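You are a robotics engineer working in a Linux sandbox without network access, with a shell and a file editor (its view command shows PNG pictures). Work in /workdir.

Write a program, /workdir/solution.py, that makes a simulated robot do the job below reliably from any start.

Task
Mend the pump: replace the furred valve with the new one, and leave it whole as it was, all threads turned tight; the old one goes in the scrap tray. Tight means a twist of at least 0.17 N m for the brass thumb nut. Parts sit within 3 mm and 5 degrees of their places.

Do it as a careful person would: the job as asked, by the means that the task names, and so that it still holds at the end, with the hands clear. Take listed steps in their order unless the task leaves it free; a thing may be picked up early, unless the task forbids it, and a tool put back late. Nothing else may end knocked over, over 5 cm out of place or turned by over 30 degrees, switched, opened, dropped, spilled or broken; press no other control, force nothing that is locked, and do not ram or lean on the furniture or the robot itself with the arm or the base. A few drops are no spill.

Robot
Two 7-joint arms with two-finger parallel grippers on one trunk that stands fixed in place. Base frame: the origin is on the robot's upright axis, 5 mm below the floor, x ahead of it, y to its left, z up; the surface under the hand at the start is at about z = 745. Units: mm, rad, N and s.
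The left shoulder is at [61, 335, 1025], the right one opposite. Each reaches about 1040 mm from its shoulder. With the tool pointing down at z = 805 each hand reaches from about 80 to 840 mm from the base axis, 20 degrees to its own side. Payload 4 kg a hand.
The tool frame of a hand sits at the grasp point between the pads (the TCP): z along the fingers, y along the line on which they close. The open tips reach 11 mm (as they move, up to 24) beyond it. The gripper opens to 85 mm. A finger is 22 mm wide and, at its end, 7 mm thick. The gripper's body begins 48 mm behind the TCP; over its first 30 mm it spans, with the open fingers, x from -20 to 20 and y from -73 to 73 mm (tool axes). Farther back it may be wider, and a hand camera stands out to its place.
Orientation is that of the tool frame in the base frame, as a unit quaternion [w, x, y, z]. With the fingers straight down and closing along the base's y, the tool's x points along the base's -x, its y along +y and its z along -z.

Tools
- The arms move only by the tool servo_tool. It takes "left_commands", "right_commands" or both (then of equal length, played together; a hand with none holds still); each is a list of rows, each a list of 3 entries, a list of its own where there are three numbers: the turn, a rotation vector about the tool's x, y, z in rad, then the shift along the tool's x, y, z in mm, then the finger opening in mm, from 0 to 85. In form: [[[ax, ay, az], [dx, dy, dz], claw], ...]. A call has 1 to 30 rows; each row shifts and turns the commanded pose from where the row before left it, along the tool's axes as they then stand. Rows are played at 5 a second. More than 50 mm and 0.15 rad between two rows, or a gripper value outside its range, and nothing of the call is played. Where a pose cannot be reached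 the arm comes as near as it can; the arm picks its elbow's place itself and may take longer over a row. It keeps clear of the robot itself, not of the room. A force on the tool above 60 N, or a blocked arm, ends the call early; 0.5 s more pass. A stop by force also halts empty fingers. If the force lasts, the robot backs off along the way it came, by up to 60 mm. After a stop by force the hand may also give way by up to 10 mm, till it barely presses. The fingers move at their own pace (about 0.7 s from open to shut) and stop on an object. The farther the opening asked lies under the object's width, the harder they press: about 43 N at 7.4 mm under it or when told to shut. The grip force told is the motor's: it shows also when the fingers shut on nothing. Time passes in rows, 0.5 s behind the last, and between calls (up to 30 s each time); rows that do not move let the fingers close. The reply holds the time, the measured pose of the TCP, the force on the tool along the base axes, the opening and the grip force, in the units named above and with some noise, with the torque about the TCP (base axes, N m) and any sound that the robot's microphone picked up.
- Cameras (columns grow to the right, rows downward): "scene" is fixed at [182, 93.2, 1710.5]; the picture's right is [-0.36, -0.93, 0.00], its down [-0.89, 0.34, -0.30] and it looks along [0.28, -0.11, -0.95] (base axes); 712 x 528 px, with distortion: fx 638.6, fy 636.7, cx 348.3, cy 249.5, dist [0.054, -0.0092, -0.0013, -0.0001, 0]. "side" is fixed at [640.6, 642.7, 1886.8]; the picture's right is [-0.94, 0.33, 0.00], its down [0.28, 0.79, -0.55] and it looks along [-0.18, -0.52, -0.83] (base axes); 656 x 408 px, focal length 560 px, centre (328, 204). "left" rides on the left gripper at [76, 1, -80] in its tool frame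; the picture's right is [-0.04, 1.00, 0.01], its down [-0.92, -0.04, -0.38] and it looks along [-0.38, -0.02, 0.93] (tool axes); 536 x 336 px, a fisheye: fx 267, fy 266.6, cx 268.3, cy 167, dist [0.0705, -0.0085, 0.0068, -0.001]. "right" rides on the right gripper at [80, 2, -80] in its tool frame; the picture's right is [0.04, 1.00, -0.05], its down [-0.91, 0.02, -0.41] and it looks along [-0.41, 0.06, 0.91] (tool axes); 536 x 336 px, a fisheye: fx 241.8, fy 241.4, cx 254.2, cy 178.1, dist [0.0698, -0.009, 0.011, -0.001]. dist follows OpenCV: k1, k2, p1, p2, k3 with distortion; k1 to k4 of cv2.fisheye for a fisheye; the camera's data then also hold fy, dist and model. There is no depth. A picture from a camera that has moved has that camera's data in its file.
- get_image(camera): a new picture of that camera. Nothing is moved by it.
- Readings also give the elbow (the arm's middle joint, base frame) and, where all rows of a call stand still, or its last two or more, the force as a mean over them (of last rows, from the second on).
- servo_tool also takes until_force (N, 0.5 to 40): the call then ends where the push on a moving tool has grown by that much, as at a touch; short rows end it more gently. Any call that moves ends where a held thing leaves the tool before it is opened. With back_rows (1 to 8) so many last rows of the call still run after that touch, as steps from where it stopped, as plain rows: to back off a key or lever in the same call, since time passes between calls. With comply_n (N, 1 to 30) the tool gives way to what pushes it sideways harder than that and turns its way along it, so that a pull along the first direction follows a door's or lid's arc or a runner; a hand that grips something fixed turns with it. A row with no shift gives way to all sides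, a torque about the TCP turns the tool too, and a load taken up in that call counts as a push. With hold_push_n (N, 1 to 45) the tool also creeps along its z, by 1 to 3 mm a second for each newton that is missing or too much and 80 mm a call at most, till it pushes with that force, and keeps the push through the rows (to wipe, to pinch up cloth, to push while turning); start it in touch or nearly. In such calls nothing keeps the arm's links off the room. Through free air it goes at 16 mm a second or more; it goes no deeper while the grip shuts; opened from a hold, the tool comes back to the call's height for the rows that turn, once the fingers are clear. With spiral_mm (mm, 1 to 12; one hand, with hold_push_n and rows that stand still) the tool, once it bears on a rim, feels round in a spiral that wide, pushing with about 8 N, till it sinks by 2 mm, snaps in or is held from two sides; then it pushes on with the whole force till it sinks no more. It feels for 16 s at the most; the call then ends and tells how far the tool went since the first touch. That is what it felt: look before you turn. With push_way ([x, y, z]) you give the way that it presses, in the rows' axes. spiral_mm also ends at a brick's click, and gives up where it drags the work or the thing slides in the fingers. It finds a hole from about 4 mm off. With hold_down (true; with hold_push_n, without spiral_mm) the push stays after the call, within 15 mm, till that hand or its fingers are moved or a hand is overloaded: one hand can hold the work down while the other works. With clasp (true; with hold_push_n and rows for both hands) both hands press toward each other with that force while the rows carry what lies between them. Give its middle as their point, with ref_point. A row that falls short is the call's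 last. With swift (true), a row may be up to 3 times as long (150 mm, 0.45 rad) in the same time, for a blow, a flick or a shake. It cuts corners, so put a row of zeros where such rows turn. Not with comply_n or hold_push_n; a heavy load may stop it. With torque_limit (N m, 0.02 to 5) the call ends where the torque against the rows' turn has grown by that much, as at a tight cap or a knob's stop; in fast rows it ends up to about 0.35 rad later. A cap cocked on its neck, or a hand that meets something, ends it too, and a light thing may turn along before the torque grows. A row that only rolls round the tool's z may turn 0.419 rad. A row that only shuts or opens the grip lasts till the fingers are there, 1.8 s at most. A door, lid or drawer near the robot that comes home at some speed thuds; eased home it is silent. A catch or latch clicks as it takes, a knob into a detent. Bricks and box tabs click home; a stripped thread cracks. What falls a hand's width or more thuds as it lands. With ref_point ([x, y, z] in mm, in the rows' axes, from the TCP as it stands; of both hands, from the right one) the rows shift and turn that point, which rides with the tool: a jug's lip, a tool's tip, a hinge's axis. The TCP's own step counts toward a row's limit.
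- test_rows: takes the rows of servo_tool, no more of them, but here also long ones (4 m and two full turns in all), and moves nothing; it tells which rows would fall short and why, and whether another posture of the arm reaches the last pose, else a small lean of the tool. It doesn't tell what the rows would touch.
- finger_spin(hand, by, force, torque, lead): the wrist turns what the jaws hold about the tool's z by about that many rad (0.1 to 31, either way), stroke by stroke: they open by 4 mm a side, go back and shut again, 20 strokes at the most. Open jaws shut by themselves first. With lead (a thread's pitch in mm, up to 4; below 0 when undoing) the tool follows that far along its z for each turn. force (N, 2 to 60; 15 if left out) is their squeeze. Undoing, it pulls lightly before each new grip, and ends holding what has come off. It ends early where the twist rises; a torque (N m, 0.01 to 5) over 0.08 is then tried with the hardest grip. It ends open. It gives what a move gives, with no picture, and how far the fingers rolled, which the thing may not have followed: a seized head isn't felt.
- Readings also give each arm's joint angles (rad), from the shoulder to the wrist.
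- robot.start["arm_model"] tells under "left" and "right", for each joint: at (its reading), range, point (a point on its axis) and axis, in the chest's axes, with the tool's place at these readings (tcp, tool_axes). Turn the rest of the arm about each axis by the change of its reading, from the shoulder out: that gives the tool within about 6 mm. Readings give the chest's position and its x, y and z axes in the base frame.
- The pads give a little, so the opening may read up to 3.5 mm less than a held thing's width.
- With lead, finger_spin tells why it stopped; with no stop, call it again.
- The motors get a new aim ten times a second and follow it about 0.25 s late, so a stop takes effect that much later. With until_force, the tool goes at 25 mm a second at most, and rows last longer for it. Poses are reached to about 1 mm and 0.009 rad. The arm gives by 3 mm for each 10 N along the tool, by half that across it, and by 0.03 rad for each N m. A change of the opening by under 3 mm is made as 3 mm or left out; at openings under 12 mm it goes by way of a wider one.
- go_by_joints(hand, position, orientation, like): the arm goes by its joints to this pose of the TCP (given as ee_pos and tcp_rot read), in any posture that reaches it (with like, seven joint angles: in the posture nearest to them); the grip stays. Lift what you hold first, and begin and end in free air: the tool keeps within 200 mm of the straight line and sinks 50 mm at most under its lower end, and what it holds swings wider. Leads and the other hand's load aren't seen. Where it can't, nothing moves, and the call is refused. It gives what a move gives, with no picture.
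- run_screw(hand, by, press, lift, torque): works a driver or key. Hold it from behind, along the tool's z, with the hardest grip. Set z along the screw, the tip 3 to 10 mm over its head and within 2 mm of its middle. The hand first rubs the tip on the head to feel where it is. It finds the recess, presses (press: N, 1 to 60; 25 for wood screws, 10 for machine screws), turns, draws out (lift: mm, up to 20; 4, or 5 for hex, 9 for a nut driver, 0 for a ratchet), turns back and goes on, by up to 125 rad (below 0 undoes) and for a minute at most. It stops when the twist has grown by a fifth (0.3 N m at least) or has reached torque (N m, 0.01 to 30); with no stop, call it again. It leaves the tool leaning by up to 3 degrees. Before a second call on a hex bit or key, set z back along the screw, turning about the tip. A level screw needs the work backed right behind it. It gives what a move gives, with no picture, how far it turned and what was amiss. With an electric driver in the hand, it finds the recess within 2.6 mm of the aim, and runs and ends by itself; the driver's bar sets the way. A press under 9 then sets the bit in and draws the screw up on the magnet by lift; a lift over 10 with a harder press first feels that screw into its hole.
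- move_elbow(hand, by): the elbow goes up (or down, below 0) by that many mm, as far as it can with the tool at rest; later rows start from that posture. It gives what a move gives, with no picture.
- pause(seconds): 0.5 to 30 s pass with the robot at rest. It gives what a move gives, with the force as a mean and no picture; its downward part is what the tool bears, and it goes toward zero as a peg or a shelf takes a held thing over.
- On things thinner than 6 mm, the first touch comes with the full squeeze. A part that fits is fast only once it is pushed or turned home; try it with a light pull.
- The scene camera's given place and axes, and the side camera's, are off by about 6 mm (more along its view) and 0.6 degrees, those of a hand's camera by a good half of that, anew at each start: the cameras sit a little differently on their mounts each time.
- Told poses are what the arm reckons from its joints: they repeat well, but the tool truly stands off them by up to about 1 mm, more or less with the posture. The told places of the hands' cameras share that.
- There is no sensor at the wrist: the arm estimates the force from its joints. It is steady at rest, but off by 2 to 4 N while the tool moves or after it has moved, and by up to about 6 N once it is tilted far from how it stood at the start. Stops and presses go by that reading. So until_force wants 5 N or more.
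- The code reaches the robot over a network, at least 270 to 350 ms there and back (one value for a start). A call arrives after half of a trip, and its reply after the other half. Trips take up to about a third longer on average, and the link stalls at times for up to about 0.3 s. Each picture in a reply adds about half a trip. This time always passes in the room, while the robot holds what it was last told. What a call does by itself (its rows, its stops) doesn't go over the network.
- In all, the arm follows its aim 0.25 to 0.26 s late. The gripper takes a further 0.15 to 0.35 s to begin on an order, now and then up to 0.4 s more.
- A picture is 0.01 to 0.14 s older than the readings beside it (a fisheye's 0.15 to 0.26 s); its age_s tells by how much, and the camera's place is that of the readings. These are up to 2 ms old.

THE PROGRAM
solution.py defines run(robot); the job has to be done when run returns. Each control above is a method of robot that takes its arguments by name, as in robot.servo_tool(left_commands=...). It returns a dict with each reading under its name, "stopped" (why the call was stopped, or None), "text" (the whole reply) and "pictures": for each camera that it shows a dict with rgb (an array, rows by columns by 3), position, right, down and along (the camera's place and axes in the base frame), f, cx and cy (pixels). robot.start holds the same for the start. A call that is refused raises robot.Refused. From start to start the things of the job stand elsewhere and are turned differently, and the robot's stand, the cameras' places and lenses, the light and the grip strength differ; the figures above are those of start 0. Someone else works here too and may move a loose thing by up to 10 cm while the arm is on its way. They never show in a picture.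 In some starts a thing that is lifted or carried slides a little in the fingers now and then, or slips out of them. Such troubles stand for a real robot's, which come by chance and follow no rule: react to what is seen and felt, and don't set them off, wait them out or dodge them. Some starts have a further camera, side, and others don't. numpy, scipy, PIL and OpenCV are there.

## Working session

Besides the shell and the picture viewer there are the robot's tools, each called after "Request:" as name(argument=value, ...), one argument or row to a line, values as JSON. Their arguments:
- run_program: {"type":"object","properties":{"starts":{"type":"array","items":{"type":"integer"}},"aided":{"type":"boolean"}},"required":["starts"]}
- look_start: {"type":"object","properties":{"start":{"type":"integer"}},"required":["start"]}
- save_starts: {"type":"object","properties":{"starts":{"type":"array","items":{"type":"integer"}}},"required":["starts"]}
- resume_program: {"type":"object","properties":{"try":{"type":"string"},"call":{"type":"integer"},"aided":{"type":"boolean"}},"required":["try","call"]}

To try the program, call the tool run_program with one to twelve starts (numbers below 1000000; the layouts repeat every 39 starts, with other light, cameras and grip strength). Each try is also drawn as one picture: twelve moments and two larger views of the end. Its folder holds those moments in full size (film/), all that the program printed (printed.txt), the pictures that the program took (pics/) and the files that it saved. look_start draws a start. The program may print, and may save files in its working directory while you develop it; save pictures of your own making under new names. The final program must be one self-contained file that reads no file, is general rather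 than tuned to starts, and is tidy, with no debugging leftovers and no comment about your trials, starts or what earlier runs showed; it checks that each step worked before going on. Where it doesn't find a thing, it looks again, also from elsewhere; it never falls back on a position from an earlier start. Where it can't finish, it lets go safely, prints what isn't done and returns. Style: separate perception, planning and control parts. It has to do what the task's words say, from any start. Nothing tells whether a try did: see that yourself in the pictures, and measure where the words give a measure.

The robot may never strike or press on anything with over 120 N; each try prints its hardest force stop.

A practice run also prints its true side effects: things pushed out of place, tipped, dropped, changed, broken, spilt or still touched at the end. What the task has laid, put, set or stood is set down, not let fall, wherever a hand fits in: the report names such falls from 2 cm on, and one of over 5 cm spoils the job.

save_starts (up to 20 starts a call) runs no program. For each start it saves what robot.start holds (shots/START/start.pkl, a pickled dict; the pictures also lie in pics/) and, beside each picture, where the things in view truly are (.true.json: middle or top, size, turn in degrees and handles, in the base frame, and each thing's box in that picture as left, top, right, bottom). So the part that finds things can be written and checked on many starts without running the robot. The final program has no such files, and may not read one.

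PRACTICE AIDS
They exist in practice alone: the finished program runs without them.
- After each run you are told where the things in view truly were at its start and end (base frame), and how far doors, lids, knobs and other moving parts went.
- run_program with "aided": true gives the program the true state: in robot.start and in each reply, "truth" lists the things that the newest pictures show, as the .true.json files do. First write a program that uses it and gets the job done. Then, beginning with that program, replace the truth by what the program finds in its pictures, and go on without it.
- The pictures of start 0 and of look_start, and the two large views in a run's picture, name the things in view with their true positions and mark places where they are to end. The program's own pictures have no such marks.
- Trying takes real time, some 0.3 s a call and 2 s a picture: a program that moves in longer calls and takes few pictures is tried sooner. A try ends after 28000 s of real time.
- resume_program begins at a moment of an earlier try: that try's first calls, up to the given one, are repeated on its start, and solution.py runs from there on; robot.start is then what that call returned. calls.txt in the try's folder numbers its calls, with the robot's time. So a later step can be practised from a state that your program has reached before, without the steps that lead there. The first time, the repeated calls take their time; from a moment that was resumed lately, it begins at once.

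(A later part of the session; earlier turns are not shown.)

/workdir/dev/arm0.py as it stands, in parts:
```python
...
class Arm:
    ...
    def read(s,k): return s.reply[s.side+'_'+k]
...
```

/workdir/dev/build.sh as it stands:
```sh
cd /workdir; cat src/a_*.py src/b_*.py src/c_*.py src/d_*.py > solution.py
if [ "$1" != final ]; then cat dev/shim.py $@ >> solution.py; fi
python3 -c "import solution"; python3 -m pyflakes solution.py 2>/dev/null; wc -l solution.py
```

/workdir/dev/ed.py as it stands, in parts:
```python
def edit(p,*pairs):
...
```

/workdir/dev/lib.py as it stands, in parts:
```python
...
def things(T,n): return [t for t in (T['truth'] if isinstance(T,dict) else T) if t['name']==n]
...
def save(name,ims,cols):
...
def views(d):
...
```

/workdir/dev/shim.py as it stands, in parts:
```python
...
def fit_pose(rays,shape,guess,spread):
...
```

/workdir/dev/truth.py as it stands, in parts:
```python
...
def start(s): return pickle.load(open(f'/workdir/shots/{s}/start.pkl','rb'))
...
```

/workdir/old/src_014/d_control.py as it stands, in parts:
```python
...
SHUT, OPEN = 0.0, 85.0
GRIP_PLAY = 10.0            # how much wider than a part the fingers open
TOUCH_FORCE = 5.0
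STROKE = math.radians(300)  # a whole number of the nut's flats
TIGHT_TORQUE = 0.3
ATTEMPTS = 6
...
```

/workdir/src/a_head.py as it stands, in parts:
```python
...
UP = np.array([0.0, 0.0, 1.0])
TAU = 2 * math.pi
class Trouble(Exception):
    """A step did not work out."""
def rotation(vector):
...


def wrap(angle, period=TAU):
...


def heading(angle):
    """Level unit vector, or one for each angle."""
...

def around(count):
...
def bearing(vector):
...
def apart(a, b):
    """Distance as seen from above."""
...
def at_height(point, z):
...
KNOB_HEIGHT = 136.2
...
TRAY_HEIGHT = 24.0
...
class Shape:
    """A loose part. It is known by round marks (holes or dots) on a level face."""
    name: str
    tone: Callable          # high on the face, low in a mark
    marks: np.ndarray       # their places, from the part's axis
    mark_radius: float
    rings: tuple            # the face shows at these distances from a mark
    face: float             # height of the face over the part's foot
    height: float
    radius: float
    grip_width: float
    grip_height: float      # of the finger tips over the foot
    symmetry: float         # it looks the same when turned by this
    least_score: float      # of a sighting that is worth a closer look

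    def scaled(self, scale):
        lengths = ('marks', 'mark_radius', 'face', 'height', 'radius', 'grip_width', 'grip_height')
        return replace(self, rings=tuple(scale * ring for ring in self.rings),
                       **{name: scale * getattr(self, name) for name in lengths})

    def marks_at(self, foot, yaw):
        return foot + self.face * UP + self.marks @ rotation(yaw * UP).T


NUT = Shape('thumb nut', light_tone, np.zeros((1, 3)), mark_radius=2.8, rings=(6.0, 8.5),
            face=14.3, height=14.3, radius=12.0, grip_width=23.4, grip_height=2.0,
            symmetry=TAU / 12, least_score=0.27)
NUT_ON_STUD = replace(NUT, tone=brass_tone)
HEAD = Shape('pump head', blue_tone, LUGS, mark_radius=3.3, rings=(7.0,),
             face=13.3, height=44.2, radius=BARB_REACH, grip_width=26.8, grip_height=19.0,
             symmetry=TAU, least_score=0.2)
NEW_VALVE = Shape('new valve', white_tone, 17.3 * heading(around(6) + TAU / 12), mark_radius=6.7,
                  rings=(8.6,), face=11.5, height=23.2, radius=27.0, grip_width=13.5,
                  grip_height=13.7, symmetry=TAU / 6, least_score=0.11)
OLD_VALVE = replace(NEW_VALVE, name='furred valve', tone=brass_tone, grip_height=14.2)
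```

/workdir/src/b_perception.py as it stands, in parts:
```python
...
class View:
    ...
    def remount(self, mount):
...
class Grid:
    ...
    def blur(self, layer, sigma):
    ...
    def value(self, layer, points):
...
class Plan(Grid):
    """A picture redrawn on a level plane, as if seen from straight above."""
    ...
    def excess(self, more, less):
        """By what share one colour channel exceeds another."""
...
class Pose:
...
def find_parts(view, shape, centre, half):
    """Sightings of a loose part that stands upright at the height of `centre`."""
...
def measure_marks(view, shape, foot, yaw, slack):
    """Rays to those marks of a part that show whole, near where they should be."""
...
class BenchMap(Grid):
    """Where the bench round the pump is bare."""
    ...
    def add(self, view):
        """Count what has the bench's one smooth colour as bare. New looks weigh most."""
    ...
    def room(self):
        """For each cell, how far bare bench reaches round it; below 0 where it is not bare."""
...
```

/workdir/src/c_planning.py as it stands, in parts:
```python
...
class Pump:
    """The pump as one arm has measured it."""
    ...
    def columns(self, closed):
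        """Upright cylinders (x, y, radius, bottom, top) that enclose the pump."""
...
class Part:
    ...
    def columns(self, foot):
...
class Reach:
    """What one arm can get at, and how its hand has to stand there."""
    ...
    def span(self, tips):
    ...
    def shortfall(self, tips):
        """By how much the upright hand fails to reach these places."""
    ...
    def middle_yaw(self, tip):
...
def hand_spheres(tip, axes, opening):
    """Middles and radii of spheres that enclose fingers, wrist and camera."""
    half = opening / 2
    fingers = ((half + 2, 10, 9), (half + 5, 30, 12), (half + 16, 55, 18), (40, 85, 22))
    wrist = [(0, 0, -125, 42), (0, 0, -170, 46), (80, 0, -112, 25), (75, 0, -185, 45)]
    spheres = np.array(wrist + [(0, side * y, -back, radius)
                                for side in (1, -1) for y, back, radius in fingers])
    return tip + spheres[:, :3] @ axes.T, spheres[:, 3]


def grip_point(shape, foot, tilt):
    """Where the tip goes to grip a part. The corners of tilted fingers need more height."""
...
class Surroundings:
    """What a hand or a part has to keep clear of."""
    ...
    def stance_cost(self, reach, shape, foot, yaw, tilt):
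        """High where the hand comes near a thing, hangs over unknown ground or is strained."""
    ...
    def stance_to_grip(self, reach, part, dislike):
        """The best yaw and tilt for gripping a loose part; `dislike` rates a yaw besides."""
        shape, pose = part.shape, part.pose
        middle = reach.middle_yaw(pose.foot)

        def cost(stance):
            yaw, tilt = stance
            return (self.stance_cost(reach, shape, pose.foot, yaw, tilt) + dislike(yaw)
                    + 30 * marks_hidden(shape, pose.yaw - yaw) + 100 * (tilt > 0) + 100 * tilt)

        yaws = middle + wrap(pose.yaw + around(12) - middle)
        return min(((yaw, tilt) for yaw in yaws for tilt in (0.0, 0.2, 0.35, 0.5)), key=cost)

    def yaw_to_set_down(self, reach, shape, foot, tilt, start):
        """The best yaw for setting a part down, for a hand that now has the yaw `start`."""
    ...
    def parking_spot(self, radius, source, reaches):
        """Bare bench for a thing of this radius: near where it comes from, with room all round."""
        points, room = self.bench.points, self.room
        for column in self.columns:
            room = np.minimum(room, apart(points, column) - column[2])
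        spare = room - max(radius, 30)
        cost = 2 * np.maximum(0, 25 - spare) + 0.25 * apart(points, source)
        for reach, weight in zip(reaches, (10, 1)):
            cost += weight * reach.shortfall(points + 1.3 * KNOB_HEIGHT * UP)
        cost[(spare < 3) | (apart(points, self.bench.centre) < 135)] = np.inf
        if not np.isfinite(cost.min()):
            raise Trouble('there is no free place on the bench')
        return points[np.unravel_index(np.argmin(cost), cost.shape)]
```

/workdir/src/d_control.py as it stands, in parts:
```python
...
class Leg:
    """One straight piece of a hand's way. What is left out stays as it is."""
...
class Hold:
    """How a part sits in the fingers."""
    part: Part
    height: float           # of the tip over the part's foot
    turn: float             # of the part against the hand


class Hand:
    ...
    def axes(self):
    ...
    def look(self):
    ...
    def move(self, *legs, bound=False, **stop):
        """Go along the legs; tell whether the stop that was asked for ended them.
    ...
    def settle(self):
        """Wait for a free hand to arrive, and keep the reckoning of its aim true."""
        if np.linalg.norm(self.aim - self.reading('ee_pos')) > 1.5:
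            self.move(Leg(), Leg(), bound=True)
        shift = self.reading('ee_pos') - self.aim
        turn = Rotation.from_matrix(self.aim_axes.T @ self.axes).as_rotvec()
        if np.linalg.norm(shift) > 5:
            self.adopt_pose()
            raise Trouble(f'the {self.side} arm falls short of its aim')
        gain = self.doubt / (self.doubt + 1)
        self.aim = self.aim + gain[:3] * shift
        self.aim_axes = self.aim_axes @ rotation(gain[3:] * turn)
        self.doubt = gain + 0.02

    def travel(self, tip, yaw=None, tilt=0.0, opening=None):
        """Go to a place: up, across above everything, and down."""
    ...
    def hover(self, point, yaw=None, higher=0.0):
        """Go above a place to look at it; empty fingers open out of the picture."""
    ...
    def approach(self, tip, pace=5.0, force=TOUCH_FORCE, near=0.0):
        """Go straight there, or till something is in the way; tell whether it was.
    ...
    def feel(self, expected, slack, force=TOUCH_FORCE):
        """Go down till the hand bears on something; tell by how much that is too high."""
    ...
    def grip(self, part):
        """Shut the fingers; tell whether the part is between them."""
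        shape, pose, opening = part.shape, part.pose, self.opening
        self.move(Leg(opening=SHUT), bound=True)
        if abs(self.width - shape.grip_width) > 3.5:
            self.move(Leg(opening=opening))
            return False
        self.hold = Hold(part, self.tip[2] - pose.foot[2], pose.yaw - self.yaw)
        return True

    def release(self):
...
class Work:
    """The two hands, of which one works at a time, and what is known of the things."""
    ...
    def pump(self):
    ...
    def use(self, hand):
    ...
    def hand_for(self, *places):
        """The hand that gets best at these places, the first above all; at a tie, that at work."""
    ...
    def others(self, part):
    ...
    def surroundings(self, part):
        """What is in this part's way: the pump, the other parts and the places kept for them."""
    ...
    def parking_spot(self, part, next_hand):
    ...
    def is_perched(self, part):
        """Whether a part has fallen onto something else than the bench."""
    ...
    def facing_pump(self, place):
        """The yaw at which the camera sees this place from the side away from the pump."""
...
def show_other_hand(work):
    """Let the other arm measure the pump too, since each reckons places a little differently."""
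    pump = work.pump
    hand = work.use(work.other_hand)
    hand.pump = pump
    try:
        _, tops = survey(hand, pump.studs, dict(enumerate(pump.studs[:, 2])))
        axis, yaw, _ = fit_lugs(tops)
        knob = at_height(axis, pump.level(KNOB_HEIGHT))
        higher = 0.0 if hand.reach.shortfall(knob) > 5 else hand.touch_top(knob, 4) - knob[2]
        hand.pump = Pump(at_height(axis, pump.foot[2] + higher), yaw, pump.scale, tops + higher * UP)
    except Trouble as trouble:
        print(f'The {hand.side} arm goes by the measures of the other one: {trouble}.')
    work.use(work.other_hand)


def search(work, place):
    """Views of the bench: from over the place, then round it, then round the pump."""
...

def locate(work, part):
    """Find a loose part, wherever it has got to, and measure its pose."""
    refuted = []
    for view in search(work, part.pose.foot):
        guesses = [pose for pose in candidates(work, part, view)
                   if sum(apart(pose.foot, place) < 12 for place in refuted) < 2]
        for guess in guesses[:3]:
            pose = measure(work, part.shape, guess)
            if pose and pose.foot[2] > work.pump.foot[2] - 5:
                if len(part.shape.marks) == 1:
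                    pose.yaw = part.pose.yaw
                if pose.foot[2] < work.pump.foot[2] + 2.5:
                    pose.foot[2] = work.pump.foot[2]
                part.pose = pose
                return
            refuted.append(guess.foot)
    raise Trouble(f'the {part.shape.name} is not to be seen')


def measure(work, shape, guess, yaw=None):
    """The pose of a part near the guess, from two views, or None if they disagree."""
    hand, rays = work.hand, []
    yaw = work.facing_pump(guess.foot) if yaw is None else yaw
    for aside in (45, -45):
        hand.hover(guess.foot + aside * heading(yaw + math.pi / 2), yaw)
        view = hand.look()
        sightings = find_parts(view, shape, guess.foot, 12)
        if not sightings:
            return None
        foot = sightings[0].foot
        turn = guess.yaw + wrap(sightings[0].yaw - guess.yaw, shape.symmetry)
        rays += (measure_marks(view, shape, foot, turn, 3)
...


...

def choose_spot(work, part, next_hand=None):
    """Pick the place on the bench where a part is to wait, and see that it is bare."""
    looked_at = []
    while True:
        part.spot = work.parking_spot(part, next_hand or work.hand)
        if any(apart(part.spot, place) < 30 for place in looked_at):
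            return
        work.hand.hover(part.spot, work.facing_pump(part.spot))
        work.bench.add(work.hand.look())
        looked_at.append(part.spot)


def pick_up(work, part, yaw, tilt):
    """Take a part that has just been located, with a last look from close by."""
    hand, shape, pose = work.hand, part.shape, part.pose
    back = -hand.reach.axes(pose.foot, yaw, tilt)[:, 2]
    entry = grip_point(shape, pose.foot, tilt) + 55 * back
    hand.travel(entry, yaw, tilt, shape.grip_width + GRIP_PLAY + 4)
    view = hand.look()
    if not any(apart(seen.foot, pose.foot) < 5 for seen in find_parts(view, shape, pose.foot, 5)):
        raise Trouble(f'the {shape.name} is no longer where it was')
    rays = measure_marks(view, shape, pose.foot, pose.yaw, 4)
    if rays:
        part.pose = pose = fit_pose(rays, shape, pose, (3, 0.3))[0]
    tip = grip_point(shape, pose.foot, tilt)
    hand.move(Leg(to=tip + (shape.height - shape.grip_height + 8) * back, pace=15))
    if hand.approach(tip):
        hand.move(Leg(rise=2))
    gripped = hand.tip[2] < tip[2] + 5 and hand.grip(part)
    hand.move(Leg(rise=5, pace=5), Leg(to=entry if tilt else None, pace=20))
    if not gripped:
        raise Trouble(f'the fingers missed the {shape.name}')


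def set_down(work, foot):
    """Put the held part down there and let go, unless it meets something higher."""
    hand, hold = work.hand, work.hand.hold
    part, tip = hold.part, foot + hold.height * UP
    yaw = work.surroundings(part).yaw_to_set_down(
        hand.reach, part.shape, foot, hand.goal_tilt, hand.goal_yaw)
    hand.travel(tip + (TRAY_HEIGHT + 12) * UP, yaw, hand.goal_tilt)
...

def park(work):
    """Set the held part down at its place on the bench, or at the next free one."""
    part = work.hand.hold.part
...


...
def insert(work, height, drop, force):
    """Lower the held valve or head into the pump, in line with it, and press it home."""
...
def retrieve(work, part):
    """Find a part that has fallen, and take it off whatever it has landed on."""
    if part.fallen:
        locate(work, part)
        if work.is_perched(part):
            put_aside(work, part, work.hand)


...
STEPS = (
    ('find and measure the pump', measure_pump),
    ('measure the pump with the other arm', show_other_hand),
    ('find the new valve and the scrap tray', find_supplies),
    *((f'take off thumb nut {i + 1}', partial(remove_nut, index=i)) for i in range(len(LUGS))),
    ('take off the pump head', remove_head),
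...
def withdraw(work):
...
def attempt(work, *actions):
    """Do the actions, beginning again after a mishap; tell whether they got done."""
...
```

View /tmp/a.png

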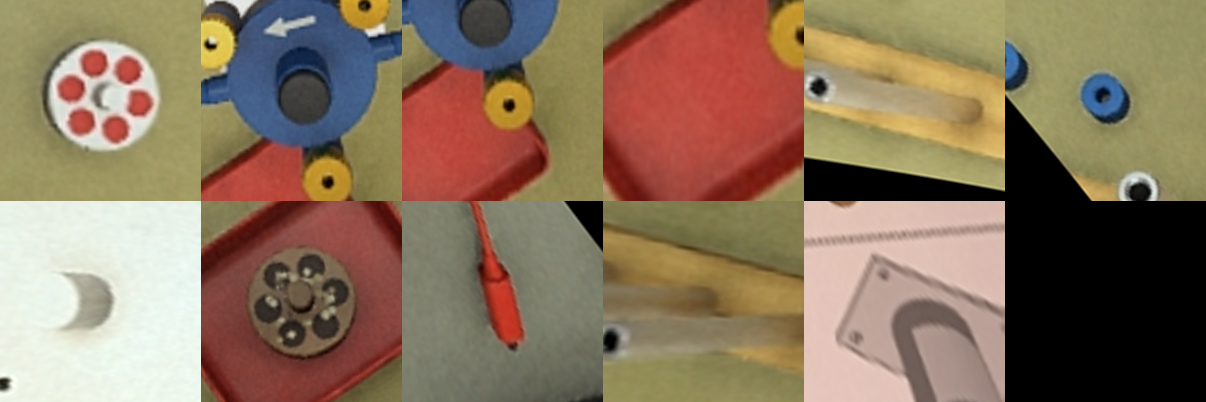

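```bash
cd /workdir && cp -r src dev/src_022 && cat dev/ed.py && cat > /tmp/e.py <<'E'
import sys; sys.path.insert(0,'/workdir/dev')
from ed import edit
edit('a','''    def marks_at(self, foot, yaw):''','''    def expected(self):
        """The shape as it is sought where it has just been seen: a fainter sighting will do."""
        return replace(self, least_score=0.6 * self.least_score)

    def by_rim(self):
        """The shape as it is gripped when it has toppled over."""
        return replace(self, grip_width=1.95 * self.radius, grip_height=0.17 * self.radius,
                       height=2 * self.radius)

    def marks_at(self, foot, yaw):''')
edit('b','''def centre_mark(view, shape, guess, slack):''','''def contrast(plan, size):
    """How much each cell stands out from the ground round it, other than by a light shadow."""
    rgb = np.minimum(plan.blur(plan.rgb, 0.7), 255)
    rgb[~plan.seen] = np.median(rgb[plan.seen], 0) if plan.seen.any() else 0
    ground = cv2.medianBlur(np.uint8(rgb), 2 * int(size / plan.cell) + 1)
    change = np.log((rgb + 15) / (ground + 15.0))
    return np.ptp(change, -1) + np.maximum(change.min(-1), 0) - np.minimum(change.max(-1) + 0.3, 0)


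def find_toppled(view, shape, centre, half):
    """Sightings of a nut or valve on its side or back: a lump as long as the part is wide."""
    plan = Plan(view, centre + 0.8 * shape.height * UP, half + 3 * shape.radius, 1.0)
    layer = contrast(plan, 2.5 * shape.radius) * (plan.excess('b', 'r') < 0.15)
    poses = []
    for level in (0.1, 0.15, 0.22, 0.33, 0.5):
        labels = ndimage.label(ndimage.binary_fill_holes(layer > level))[0]
        areas = np.bincount(labels.ravel()) * (plan.cell / shape.radius) ** 2
        for label in np.flatnonzero((areas > 0.8) & (areas < 5)):
            points = plan.points[labels == label]
            middle = points.mean(0)
            yaw = bearing(np.linalg.eigh(np.cov(points[:, :2].T))[1][:, 0])
            short, long, _ = np.ptp(points @ rotation(yaw * UP), 0)
            fullness = len(points) * plan.cell ** 2 / (short * long)
            score = min(fullness, 0.8) - 2 * abs(long / (2.05 * shape.radius) - 1)
            if score > 0.4 and apart(middle, centre) < half:
                poses.append(Pose(at_height(middle, centre[2]), yaw, score=score))
    return poses


def agreed(sightings, within):
    """The places where sightings agree, those with most weight first, with their best sighting."""
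    while sightings:
        group = max(([other for other in sightings if apart(pose.foot, other.foot) < within]
                     for pose in sightings), key=lambda poses: sum(pose.score for pose in poses))
        sightings = [pose for pose in sightings if pose not in group]
        yield replace(max(group, key=lambda pose: pose.score),
                      foot=np.median([pose.foot for pose in group], 0))


def centre_mark(view, shape, guess, slack):''')
E
python3 /tmp/e.py; cat > dev/t34.py <<'E'
import sys; sys.path[:0]=['/workdir','/workdir/dev']
from lib import *
for s in (25,26,27,29):
    Q=[q for q in views(f'020_start{s}') if q['tag']=='pics']
    t=[t for t in things(Q[3],'brass thumb nut') if t['tilt']>30][0]; c=np.array(t['centre'],float); print(t['yaw'])
    for i in list(range(6))+list(range(12,len(Q))):
        q=Q[i]; t0=time.time()
        P=find_toppled(q['v'],(NUT if i<6 else NEW_VALVE).scaled(q['pump']['scale']),at_height(q['v'].position,q['pump']['foot'][2]),260)
        print(s,i,'%.2f'%(time.time()-t0),len(P),[((p.foot-c)[:2].round(1).tolist(),round(np.degrees(p.yaw)%180),round(float(p.score),2)) for p in agreed(P,8)])
E
python3 dev/t34.py
```

```text
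def edit(p,*pairs):
    p='/workdir/src/'+{'a':'a_head.py','b':'b_perception.py','c':'c_planning.py','d':'d_control.py'}[p]; s=open(p).read()
    for a,b in zip(pairs[::2],pairs[1::2]):
        assert s.count(a)==1,(s.count(a),a)
        s=s.replace(a,b)
    open(p,'w').write(s)
169.0
25 0 0.19 9 [([0.2, 0.4], 74, 0.77), ([138.5, -86.3], 6, 0.72), ([177.9, 37.6], 175, 0.55), ([200.1, 80.3], 128, 0.4)]
25 1 0.17 12 [([-0.3, -0.0], 69, 0.77), ([141.2, -85.0], 145, 0.54), ([183.9, 42.3], 163, 0.56), ([-37.0, 149.2], 22, 0.44), ([248.3, -67.7], 98, 0.44)]
25 2 0.17 15 [([0.3, -0.2], 77, 0.79), ([134.6, -85.4], 169, 0.64), ([177.2, 2.9], 94, 0.67), ([189.1, 73.0], 129, 0.64), ([206.5, 95.6], 145, 0.63), ([169.7, 31.8], 172, 0.59), ([-65.0, 168.6], 169, 0.53), ([246.1, 79.6], 16, 0.5), ([-37.6, 119.4], 164, 0.5), ([205.3, 27.7], 147, 0.45), ([256.2, 59.2], 10, 0.43)]
25 3 0.18 18 [([246.7, 41.6], 151, 0.61), ([0.1, 0.2], 80, 0.77), ([186.0, 169.4], 119, 0.74), ([233.2, 19.4], 104, 0.75), ([-61.8, 200.3], 30, 0.64), ([183.5, 23.6], 168, 0.51), ([135.5, 28.9], 169, 0.42)]
25 4 0.19 18 [([142.4, -118.1], 175, 0.43), ([142.1, -77.8], 142, 0.77), ([193.5, -64.6], 81, 0.68), ([135.1, -158.5], 169, 0.68), ([-0.6, 0.1], 12, 0.6), ([242.2, -78.1], 8, 0.53), ([171.3, -114.2], 134, 0.46), ([-167.9, -288.9], 14, 0.43), ([197.3, -34.0], 108, 0.4)]
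25 5 0.18 12 [([-3.2, 4.3], 123, 0.71), ([184.7, 154.0], 102, 0.78), ([-101.4, 189.5], 47, 0.62), ([-109.8, 70.2], 116, 0.62), ([-150.7, 65.6], 15, 0.61), ([243.2, 200.9], 51, 0.55), ([-138.6, 202.5], 112, 0.54), ([67.7, 346.6], 145, 0.51), ([192.3, 203.0], 117, 0.46)]
173.0
26 0 0.16 7 [([-0.3, 0.3], 89, 0.76), ([-119.5, -35.9], 134, 0.55), ([-54.5, -46.9], 28, 0.54)]
26 1 0.17 9 [([-0.6, -0.0], 86, 0.76), ([229.3, -62.0], 60, 0.62), ([-117.5, -36.6], 123, 0.59), ([-96.2, -143.8], 179, 0.59), ([-53.3, -47.7], 39, 0.54)]
26 2 0.17 7 [([0.2, 0.5], 93, 0.78), ([231.2, -40.0], 52, 0.65), ([-35.4, -122.0], 158, 0.62)]
26 3 0.17 7 [([0.6, 1.0], 83, 0.79), ([-99.4, -177.0], 156, 0.73), ([-141.0, -211.5], 140, 0.7)]
26 4 0.17 7 [([-1.2, -0.5], 91, 0.51), ([220.0, -222.0], 165, 0.67), ([275.6, -82.8], 21, 0.56), ([248.8, -58.7], 56, 0.55), ([105.6, 123.6], 61, 0.5), ([298.4, -130.6], 2, 0.47)]
26 5 0.16 3 [([-59.3, -205.1], 45, 0.76), ([-128.6, -60.0], 71, 0.46), ([-49.3, -169.7], 147, 0.46)]
-149.0
27 0 0.18 8 [([-0.1, -0.7], 126, 0.76), ([230.0, -7.3], 85, 0.57), ([174.0, 79.0], 99, 0.56), ([-33.3, -153.7], 164, 0.51), ([-125.4, 42.3], 100, 0.43)]
27 1 0.18 5 [([-0.5, -0.3], 121, 0.74), ([-22.8, -95.4], 21, 0.4)]
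27 2 0.17 8 [([-0.2, -0.4], 133, 0.76), ([168.4, 77.9], 100, 0.7), ([29.4, -64.8], 116, 0.44), ([-86.8, 105.2], 138, 0.43)]
27 3 0.18 8 [([-0.7, -0.2], 122, 0.79), ([-25.3, -194.5], 159, 0.6), ([-52.2, -240.9], 148, 0.5)]
27 4 0.17 7 [([269.7, -107.9], 54, 0.7), ([0.2, 0.1], 118, 0.51), ([108.7, -68.4], 45, 0.48), ([345.0, 72.2], 172, 0.47), ([264.5, 81.3], 92, 0.45)]
27 5 0.17 7 [([-310.7, -95.8], 126, 0.69), ([118.1, -75.0], 35, 0.66), ([-40.7, -102.0], 57, 0.54), ([-312.8, 1.0], 26, 0.51), ([23.6, -70.7], 148, 0.49), ([-289.5, -19.0], 27, 0.45)]
152.0
29 0 0.18 12 [([-0.4, 0.7], 62, 0.79), ([-96.4, 111.7], 42, 0.62), ([190.6, 111.1], 140, 0.58), ([-103.1, 132.1], 166, 0.57), ([258.8, 117.4], 167, 0.54), ([-53.6, 67.4], 3, 0.44), ([202.7, 134.7], 162, 0.42), ([-128.7, 22.1], 58, 0.41)]
29 1 0.18 7 [([-0.0, 1.0], 53, 0.75), ([-53.1, 64.4], 176, 0.51), ([17.2, 68.6], 114, 0.45)]
29 2 0.18 16 [([-0.5, -0.2], 67, 0.77), ([207.5, 69.4], 142, 0.67), ([240.2, 101.5], 139, 0.5), ([182.0, 102.0], 139, 0.73), ([165.4, 230.8], 132, 0.51), ([175.1, 63.8], 4, 0.51), ([-111.2, 122.2], 24, 0.49)]
29 3 0.18 18 [([-0.5, 0.4], 63, 0.79), ([-211.5, 113.1], 10, 0.59), ([-158.6, 185.8], 47, 0.61), ([-116.7, 152.5], 48, 0.56), ([155.1, 184.9], 128, 0.79), ([-98.3, 103.5], 64, 0.53), ([18.0, 72.1], 127, 0.5)]
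29 4 0.18 10 [([178.2, -36.2], 154, 0.73), ([244.2, 22.2], 149, 0.58), ([-89.6, -154.2], 2, 0.55), ([-63.8, 26.2], 128, 0.5), ([-131.7, -146.5], 116, 0.47), ([-0.3, 0.8], 39, 0.47), ([-98.8, -254.0], 167, 0.46), ([68.6, -217.7], 150, 0.45)]
29 5 0.16 7 [([-166.4, 4.1], 147, 0.68), ([-129.1, 20.7], 132, 0.67), ([-100.7, 105.7], 49, 0.51), ([-145.1, 135.0], 56, 0.42), ([-219.0, 100.2], 148, 0.42), ([-183.8, 139.6], 37, 0.41)]
29 12 0.21 6 [([-17.7, 294.3], 85, 0.77), ([-150.3, 334.2], 136, 0.6), ([252.0, 206.1], 87, 0.6), ([158.3, 311.3], 114, 0.42)]
29 13 0.22 3 [([-18.4, 294.7], 44, 0.74), ([138.5, 90.6], 28, 0.59)]
29 14 0.21 5 [([-17.3, 293.7], 82, 0.79), ([-74.6, 132.0], 22, 0.53)]
29 15 0.22 4 [([-17.5, 295.8], 94, 0.79)]
29 16 0.20 0 []
29 17 0.21 1 [([-55.6, 249.2], 59, 0.44)]
```

```bash
cd /workdir && cat > /tmp/e.py <<'E'
import sys; sys.path.insert(0,'/workdir/dev')
from ed import edit
edit('a','''    least_score: float      # of a sighting that is worth a closer look
''','''    least_score: float      # of a sighting that is worth a closer look
    least_yellow: float     # the share by which its green exceeds its blue, from any side
''','symmetry=TAU / 12, least_score=0.27)','symmetry=TAU / 12, least_score=0.27, least_yellow=0.15)',
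'symmetry=TAU, least_score=0.2)','symmetry=TAU, least_score=0.2, least_yellow=-1.0)',
'symmetry=TAU / 6, least_score=0.11)','symmetry=TAU / 6, least_score=0.11, least_yellow=-0.1)')
s=open('/workdir/src/b_perception.py').read()
a=s.index('def find_toppled'); b=s.index('def agreed')
s=s[:a]+'''def find_toppled(view, shape, centre, half):
    """Sightings of a nut or valve on its side or back: a lone lump as long as the part is wide."""
    plan = Plan(view, centre + 0.8 * shape.height * UP, half + 3 * shape.radius, 1.0)
    layer, yellow, poses = contrast(plan, 2.5 * shape.radius), plan.excess('g', 'b'), []
    for level in (0.1, 0.15, 0.22, 0.33, 0.5):
        labels = ndimage.label(ndimage.binary_fill_holes(layer > level))[0]
        areas = np.bincount(labels.ravel()) * (plan.cell / shape.radius) ** 2
        for label in np.flatnonzero((areas > 1.2) & (areas < 5)):
            lump = labels == label
            points = plan.points[lump]
            middle = points.mean(0)
            yaw = bearing(np.linalg.eigh(np.cov(points[:, :2].T))[1][:, 0])
            short, long, _ = np.ptp(points @ rotation(yaw * UP), 0)
            fullness = min(1, len(points) * plan.cell ** 2 / (0.8 * short * long))
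            ring = abs(apart(plan.points, middle) - 1.6 * shape.radius) < 2
            score = (fullness - 2 * abs(long / (2.05 * shape.radius) - 1)
                     - np.percentile(layer[ring], 70) / np.median(layer[lump]))
            if (score > 0.5 and apart(middle, centre) < half
                    and np.median(yellow[lump]) > shape.least_yellow):
                poses.append(Pose(at_height(middle, centre[2]), yaw, score=score))
    return poses


'''+s[b:]
open('/workdir/src/b_perception.py','w').write(s)
E
python3 /tmp/e.py; python3 dev/t34.py
```

```text
169.0
25 0 0.81 4 [([0.2, 0.4], 74, 0.92)]
25 1 0.71 5 [([-0.3, -0.0], 69, 0.94)]
25 2 0.73 4 [([0.3, -0.2], 77, 0.96)]
25 3 0.82 4 [([0.1, 0.2], 80, 0.94)]
25 4 0.87 4 [([-0.5, 0.1], 12, 0.76)]
25 5 0.78 2 [([-3.2, 4.3], 123, 0.81)]
173.0
26 0 0.67 5 [([-0.3, 0.3], 88, 0.93)]
26 1 0.60 5 [([-0.6, -0.0], 86, 0.94)]
26 2 0.66 5 [([0.2, 0.5], 93, 0.97)]
26 3 0.57 5 [([0.6, 1.0], 83, 0.95)]
26 4 0.58 3 [([-1.2, -0.5], 91, 0.69), ([275.6, -82.8], 21, 0.74)]
26 5 0.45 1 [([-59.3, -205.1], 45, 0.54)]
-149.0
27 0 0.65 4 [([-0.1, -0.7], 126, 0.94)]
27 1 0.76 4 [([-0.5, -0.3], 121, 0.92)]
27 2 0.63 5 [([-0.2, -0.4], 133, 0.94)]
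27 3 0.74 4 [([-0.7, -0.2], 122, 0.96)]
27 4 0.59 2 [([0.1, 0.1], 118, 0.69)]
27 5 0.82 0 []
152.0
29 0 0.87 5 [([-0.4, 0.7], 62, 0.98)]
29 1 0.86 5 [([-0.0, 1.0], 53, 0.94)]
29 2 0.57 6 [([-0.5, -0.2], 67, 0.95), ([208.1, 69.7], 142, 0.6)]
29 3 0.67 5 [([-0.5, 0.4], 63, 0.97)]
29 4 0.84 3 [([-0.2, 0.8], 39, 0.65)]
29 5 0.53 0 []
29 12 0.55 3 [([-17.7, 294.3], 85, 0.8)]
29 13 0.57 2 [([-18.4, 294.7], 44, 0.79)]
29 14 0.62 4 [([-17.3, 293.7], 82, 0.83)]
29 15 0.58 4 [([-17.5, 295.8], 94, 0.86)]
29 16 0.38 0 []
29 17 0.41 0 []
```

```bash
cd /workdir && cat > dev/t35.py <<'E'
import sys; sys.path[:0]=['/workdir','/workdir/dev']
from lib import *
ims=[]
for d in sys.argv[1:]:
    A=views(d); foot=[q['pump'] for q in A if q['pump']][-1]['foot']
    B=BenchMap(foot)
    for q in A[:7]: q['v'].remount(A[6]['mount']); B.add(q['v'])
    for k in range(2):
        r=B.room(); im=np.dstack([(r>0)*120+(r>71)*130,(r>0)*120+(r>33)*100,(r>0)*120+(apart(B.points,foot)<135)*100.]); ims.append(im[::-1,::-1])
        for q in A:
            if q['tag']=='choose_spot': B.add(q['v'])
    ims.append(np.nan_to_num(np.nanmedian([np.where(p.seen[...,None],p.rgb,np.nan) for p in [Plan(q['v'],foot,400,2.0) for q in A[:18]]],0))[::-1,::-1])
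save('/tmp/a.png',ims,3)
E
python3 dev/t35.py 021_start16 022_start141 2>/dev/null
```

```text
(no output)
```

View /tmp/a.png

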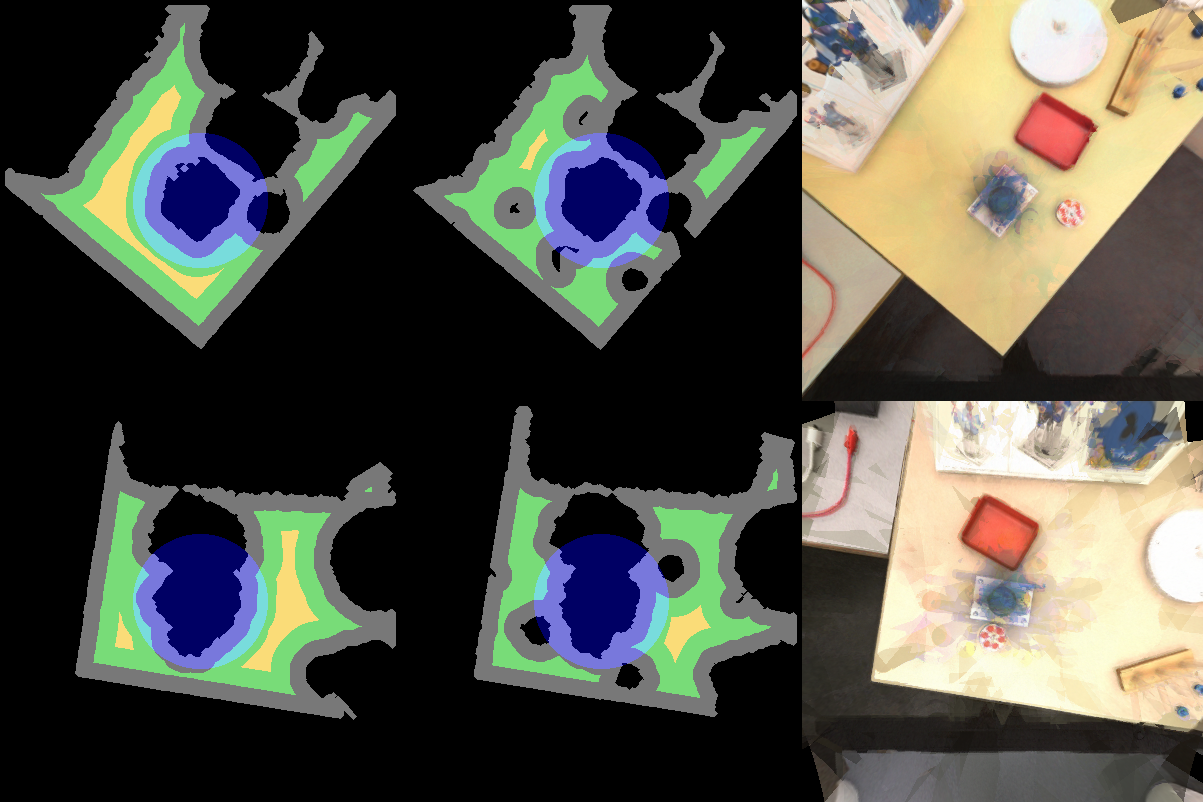

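```bash
cd /workdir && cat > /tmp/e.py <<'E'
import sys; sys.path.insert(0,'/workdir/dev')
from ed import edit
edit('c','''GRIP_PLAY = 10.0            # how much wider than a part the fingers open
''','''GRIP_PLAY = 10.0            # how much wider than a part the fingers open
GRIP_TILTS = (0.0, 0.2, 0.35, 0.5)      # tilted further, the camera would meet the bench
TURNED_TILT = -1.1          # of a hand that has turned a toppled part over
''',
'''    wrist = [(0, 0, -125, 42), (0, 0, -170, 46), (80, 0, -112, 25), (75, 0, -185, 45)]
    spheres = np.array(wrist + [(0, side * y, -back, radius)
                                for side in (1, -1) for y, back, radius in fingers])
''','''    wrist = [(0, 0, -125, 42), (0, 0, -170, 46), (0, 0, -240, 46), (0, 0, -310, 46)]
    camera = [(80, 0, -112, 25), (75, 0, -185, 45)]
    spheres = np.array(wrist + camera + [(0, side * y, -back, radius)
                                         for side in (1, -1) for y, back, radius in fingers])
''',
'''        return min(((yaw, tilt) for yaw in yaws for tilt in (0.0, 0.2, 0.35, 0.5)), key=cost)
''','''        return min(((yaw, tilt) for yaw in yaws for tilt in GRIP_TILTS), key=cost)

    def stance_to_turn_over(self, reach, part, way):
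        """The best yaw and tilt for gripping a toppled part, to roll it on the same way."""
        middle = reach.middle_yaw(part.pose.foot)

        def cost(stance):
            yaw, tilt = stance
            return (self.stance_cost(reach, part.shape, part.pose.foot, yaw, tilt)
                    + 50 * abs(wrap(yaw - way)) - 150 * tilt)

        yaws = middle + wrap(part.pose.yaw + around(2) - middle)
        return min(((yaw, tilt) for yaw in yaws for tilt in GRIP_TILTS), key=cost)
''',
'''        """Bare bench for a thing of this radius: near where it comes from, with room all round."""
''','''        """Bare bench for a thing of this radius: roomy, off the edge, and near its source."""
''',
'''        for reach, weight in zip(reaches, (10, 1)):''','''        cost -= 200 * self.bench.blur(self.bench.outline(), 90)
        for reach, weight in zip(reaches, (10, 1)):''')
edit('d','''    turn: float             # of the part against the hand
''','''    turn: float             # of the part against the hand
    tilt: float             # that the hand needs to set the part down
''',
'''        if np.linalg.norm(shift) > 5:''','''        if np.linalg.norm(shift) > 5 or np.linalg.norm(turn) > 0.15:''',
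'''pose.yaw - self.yaw)
        return True''','''pose.yaw - self.yaw, self.goal_tilt)
        return True''',
'''        while sightings:
            group = max(([other for other in sightings if apart(pose.foot, other.foot) < 40]
                         for pose in sightings), key=lambda poses: sum(p.score for p in poses))
            sightings = [pose for pose in sightings if pose not in group]
            foot = np.median([pose.foot for pose in group], 0)
''','''        for foot in (pose.foot for pose in agreed(sightings, 40)):
''',
'''        hand.pump = Pump(at_height(axis, pump.foot[2] + higher), yaw, pump.scale, tops + higher * UP)
''','''        foot = at_height(axis, pump.foot[2] + higher)
        hand.pump = Pump(foot, yaw, pump.scale, tops + higher * UP)
''',
'''def locate(work, part):
    """Find a loose part, wherever it has got to, and measure its pose."""
    refuted = []
    for view in search(work, part.pose.foot):
''','''def toppled_pose(work, part, views):
    """Look straight down at the lumps in these views that may be the part; tell its pose."""
    outline, level = work.bench.outline(), work.pump.foot[2]
    sightings = [pose for view in views
                 for pose in find_toppled(view, part.shape, at_height(view.position, level), 260)
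                 if work.bench.value(outline, pose.foot)[0] and all(
                     apart(pose.foot, other.pose.foot) > 15 for other in work.others(part))]
    for guess in agreed(sightings, 8):
        hand = work.use(work.hand_for(guess.foot))
        yaw = work.facing_pump(guess.foot)
        hand.hover(guess.foot + 68 * heading(yaw), yaw)
        for pose in agreed(find_toppled(hand.look(), part.shape, guess.foot, 12), 8):
            return pose
    return None


def locate(work, part):
    """Find a loose part, wherever it has got to, and measure its pose."""
    views, refuted = [], []
    for view in search(work, part.pose.foot):
        views.append(view)
''',
'''            refuted.append(guess.foot)
    raise Trouble(f'the {part.shape.name} is not to be seen')
''','''            refuted.append(guess.foot)
    pose = None if part is work.head else toppled_pose(work, part, views)
    if pose is None:
        raise Trouble(f'the {part.shape.name} is not to be seen')
    turn_over(work, part, pose)
    raise Trouble(f'the {part.shape.name} had toppled over')
''',
'''        sightings = find_parts(view, shape, guess.foot, 12)
''','''        sightings = find_parts(view, shape.expected(), guess.foot, 12)
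''')
s=open('/workdir/src/d_control.py').read()
a=s.index('def choose_spot'); b=s.index('def park(work)')
s=s[:a]+'''def choose_spot(work, part, next_hand=None):
    """Pick the place on the bench where a part is to wait, and see that it is bare."""
    looked_at = []
    while not any(apart(part.spot, place) < 30 for place in looked_at):
        if part.spot is not None:
            work.hand.hover(part.spot, work.facing_pump(part.spot))
            work.bench.add(work.hand.look())
            looked_at.append(part.spot)
        part.spot = work.parking_spot(part, next_hand or work.hand)


def reach_for(hand, part, yaw, tilt):
    shape, foot = part.shape, part.pose.foot
    entry = grip_point(shape, foot, tilt) - 55 * hand.reach.axes(foot, yaw, tilt)[:, 2]
    hand.travel(entry, yaw, tilt, shape.grip_width + GRIP_PLAY + 4)


def seize(hand, part):
    """Go forward onto a loose part, grip it and lift it a little."""
    shape, entry, tilt = part.shape, hand.goal, hand.goal_tilt
    tip = grip_point(shape, part.pose.foot, tilt)
    hand.move(Leg(to=tip - (shape.height - shape.grip_height + 8) * hand.aim_axes[:, 2], pace=15))
    if hand.approach(tip):
        hand.move(Leg(rise=2))
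    gripped = hand.tip[2] < tip[2] + 6 and hand.grip(part)
    hand.move(Leg(rise=5, pace=5), Leg(to=entry if tilt else None, pace=20))
    if not gripped:
        raise Trouble(f'the fingers missed the {shape.name}')


def pick_up(work, part, yaw, tilt):
    """Take a part that has just been located, with a last look from close by."""
    hand, shape, pose = work.hand, part.shape.expected(), part.pose
    reach_for(hand, part, yaw, tilt)
    view = hand.look()
    if not any(apart(seen.foot, pose.foot) < 5 for seen in find_parts(view, shape, pose.foot, 5)):
        raise Trouble(f'the {shape.name} is no longer where it was')
    rays = measure_marks(view, shape, pose.foot, pose.yaw, 4)
    if rays:
        part.pose = fit_pose(rays, shape, pose, (3, 0.3))[0]
    seize(hand, part)


def turn_over(work, part, pose):
    """Grip a toppled part across its rim, and set it down on open bench a quarter turn on."""
    hand, lump = work.hand, Part(part.shape.by_rim(), pose)
    stance = work.surroundings(part).stance_to_turn_over(hand.reach, lump, part.pose.yaw)
    part.pose, part.spot = pose, None
    choose_spot(work, part)
    reach_for(hand, lump, *stance)
    seize(hand, lump)
    hand.hold = Hold(part, part.shape.radius, 0.0, TURNED_TILT)
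    park(work)


def set_down(work, foot):
    """Put the held part down there and let go, unless it meets something higher."""
    hand, hold = work.hand, work.hand.hold
    part, tip = hold.part, foot + hold.height * UP
    yaw = work.surroundings(part).yaw_to_set_down(
        hand.reach, part.shape, foot, hold.tilt, hand.goal_yaw)
    hand.travel(tip + (TRAY_HEIGHT + 12) * UP, yaw, hold.tilt)
    if hand.approach(tip + 11 * UP) or hand.feel(tip[2], 5) > 10:
        return False
    part.pose, part.fallen = Pose(at_height(hand.tip, foot[2]), hand.yaw + hold.turn), False
    hand.release()
    return True


'''+s[b:]
open('/workdir/src/d_control.py','w').write(s)
edit('d','''    """Find a part that has fallen, and take it off whatever it has landed on."""
    if part.fallen:
        locate(work, part)
        if work.is_perched(part):
''','''    """Find a part that has fallen, and take it away from where it is a hindrance."""
    if part.fallen:
        locate(work, part)
        head = work.head
        if work.is_perched(part) or (
                head.fitted and apart(part.pose.foot, head.spot) < head.shape.radius + 30):
''','''        work.use(work.other_hand)
    choose_spot(work, part, next_hand)''','''        work.use(work.other_hand)
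    part.spot = None
    choose_spot(work, part, next_hand)''')
E
python3 /tmp/e.py; cat > dev/t35.py <<'E'
import sys; sys.path[:0]=['/workdir','/workdir/dev']
from lib import *
ims=[]
for d in sys.argv[1:]:
    A=views(d[5:]); pump=Pump(**[q['pump'] for q in A if q['pump']][-1]); foot=pump.foot
    B=BenchMap(foot)
    for q in A[:7]: q['v'].remount(A[6]['mount']); B.add(q['v'])
    im=np.ascontiguousarray(np.nan_to_num(np.nanmedian([np.where(p.seen[...,None],p.rgb,np.nan) for p in [Plan(q['v'],foot,400,2.0) for q in A[:14]]],0)))
    cols=pump.columns(True); R=min((Reach('left'),Reach('right')),key=lambda r:r.span(foot))
    for sh,src in [(HEAD,foot)]+[(NUT,s) for s in pump.studs]:
        p=Surroundings(B,cols).parking_spot(sh.radius,src,(R,R)); cols+=Part(sh,None).columns(p)
        k=(p-B.points[0,0])/2; cv2.circle(im,(int(k[1]),int(k[0])),int(sh.radius/2),(0,0,0),2)
    for q in A:
        if q['tag']=='choose_spot': k=(q['tip']-B.points[0,0])/2; cv2.circle(im,(int(k[1]),int(k[0])),2,(255,0,255),2)
    ims.append(im[::-1,::-1][30:-30,30:-30])
save('/tmp/a.png',ims,4)
E
python3 dev/t35.py runs/018_* 2>&1 | grep -v -i "warn\|nanmed"
```

```text
(no output)
```

View /tmp/a.png

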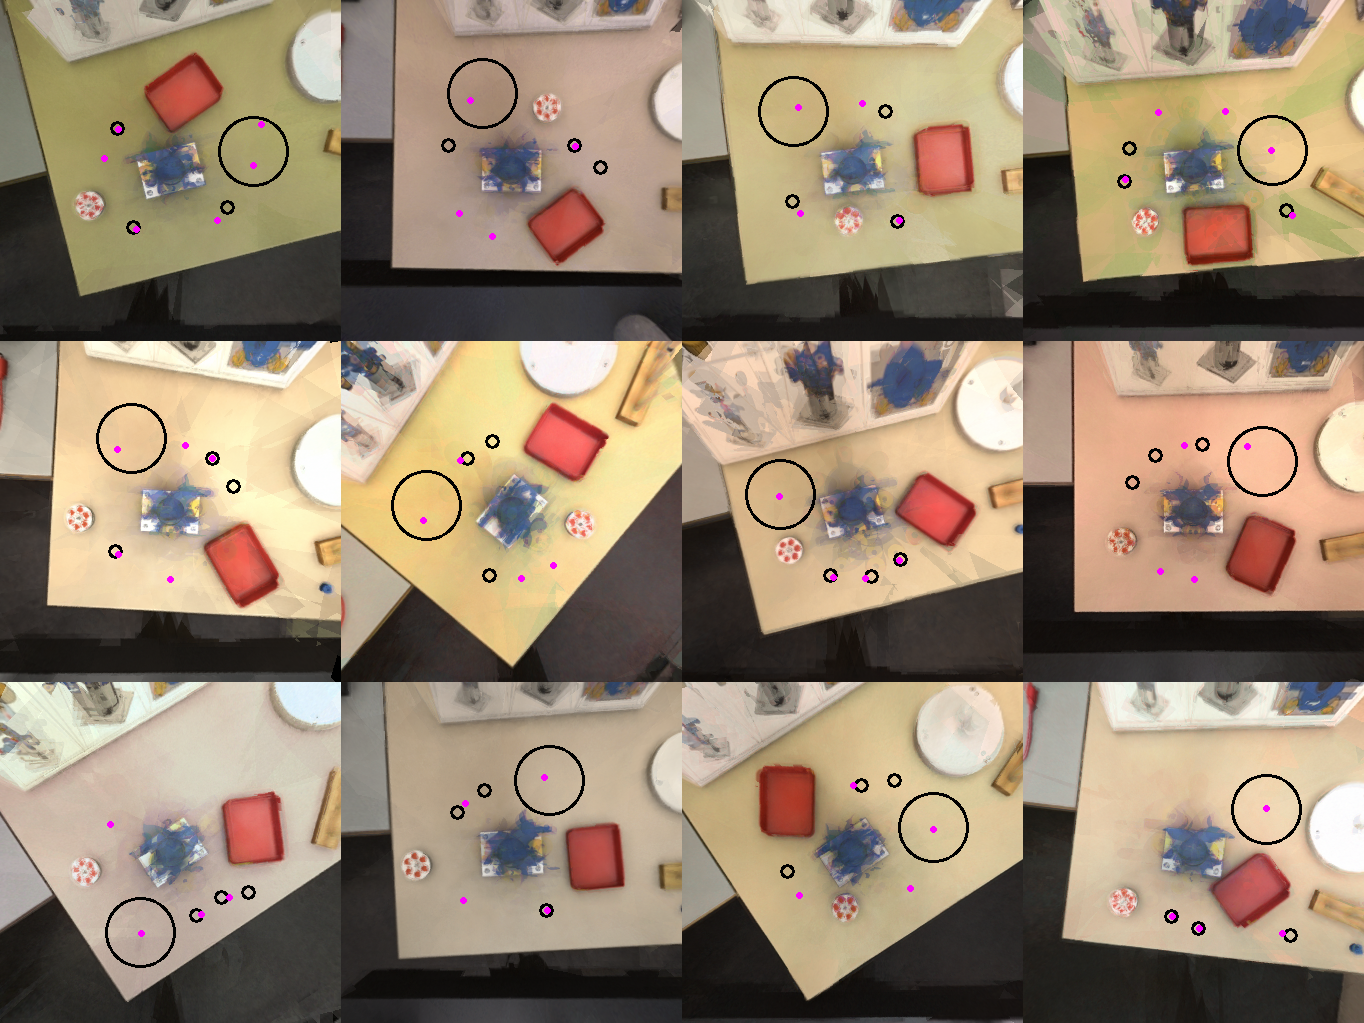

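```bash
cd /workdir && cat > /tmp/e.py <<'E'
import sys; sys.path.insert(0,'/workdir/dev')
from ed import edit
edit('c','''            cost += weight * reach.shortfall(points + 1.3 * KNOB_HEIGHT * UP)
''','''            low, high = (reach.shortfall(points + share * KNOB_HEIGHT * UP) for share in (0.7, 1.3))
            cost += weight * (low + 0.05 * high)
''')
E
python3 /tmp/e.py; python3 dev/t35.py runs/018_* 2>&1 | grep -v -i "warn\|nanmed"
cat > dev/x5.py <<'E'
def _state(w,part):
    h=w.hand; nm={'thumb nut':'brass thumb nut','new valve':'valve'}.get(part.shape.name,part.shape.name)
    h.hover(part.pose.foot,higher=40)
    return [(t['centre'],t['tilt']) for t in w.robot.get_image(camera=h.side)['truth'] if t['name']==nm and apart(t['centre'],part.pose.foot)<70]
_to=turn_over
def turn_over(w,part,pose):
    _to(w,part,pose); print(' turned',part.shape.name,_state(w,part))
def _topple(w,part):
    w.use(w.hand_for(part.pose.foot)); locate(w,part)
    turn_over(w,part,Pose(part.pose.foot.copy(),_rng.uniform(0,6)))
    part.pose=Pose(part.pose.foot+[*_rng.normal(0,30,2),0],0.0); part.fallen=True
def _run(robot):
    global _rng
    _rng=np.random.default_rng(int(robot.start['left_ee_pos'][0]*100))
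    w=Work(robot)
    for name,st in STEPS[:4]: attempt(w,free_hand,st)
    for part in (w.nuts[0],w.new_valve):
        try: _topple(w,part)
        except Trouble as e: print('topple failed',e)
        print('RESULT',attempt(w,free_hand,lambda w:locate(w,part)),_state(w,part))
    withdraw(w)
E
sh dev/build.sh dev/x5.py
```

```text
1809 solution.py
```

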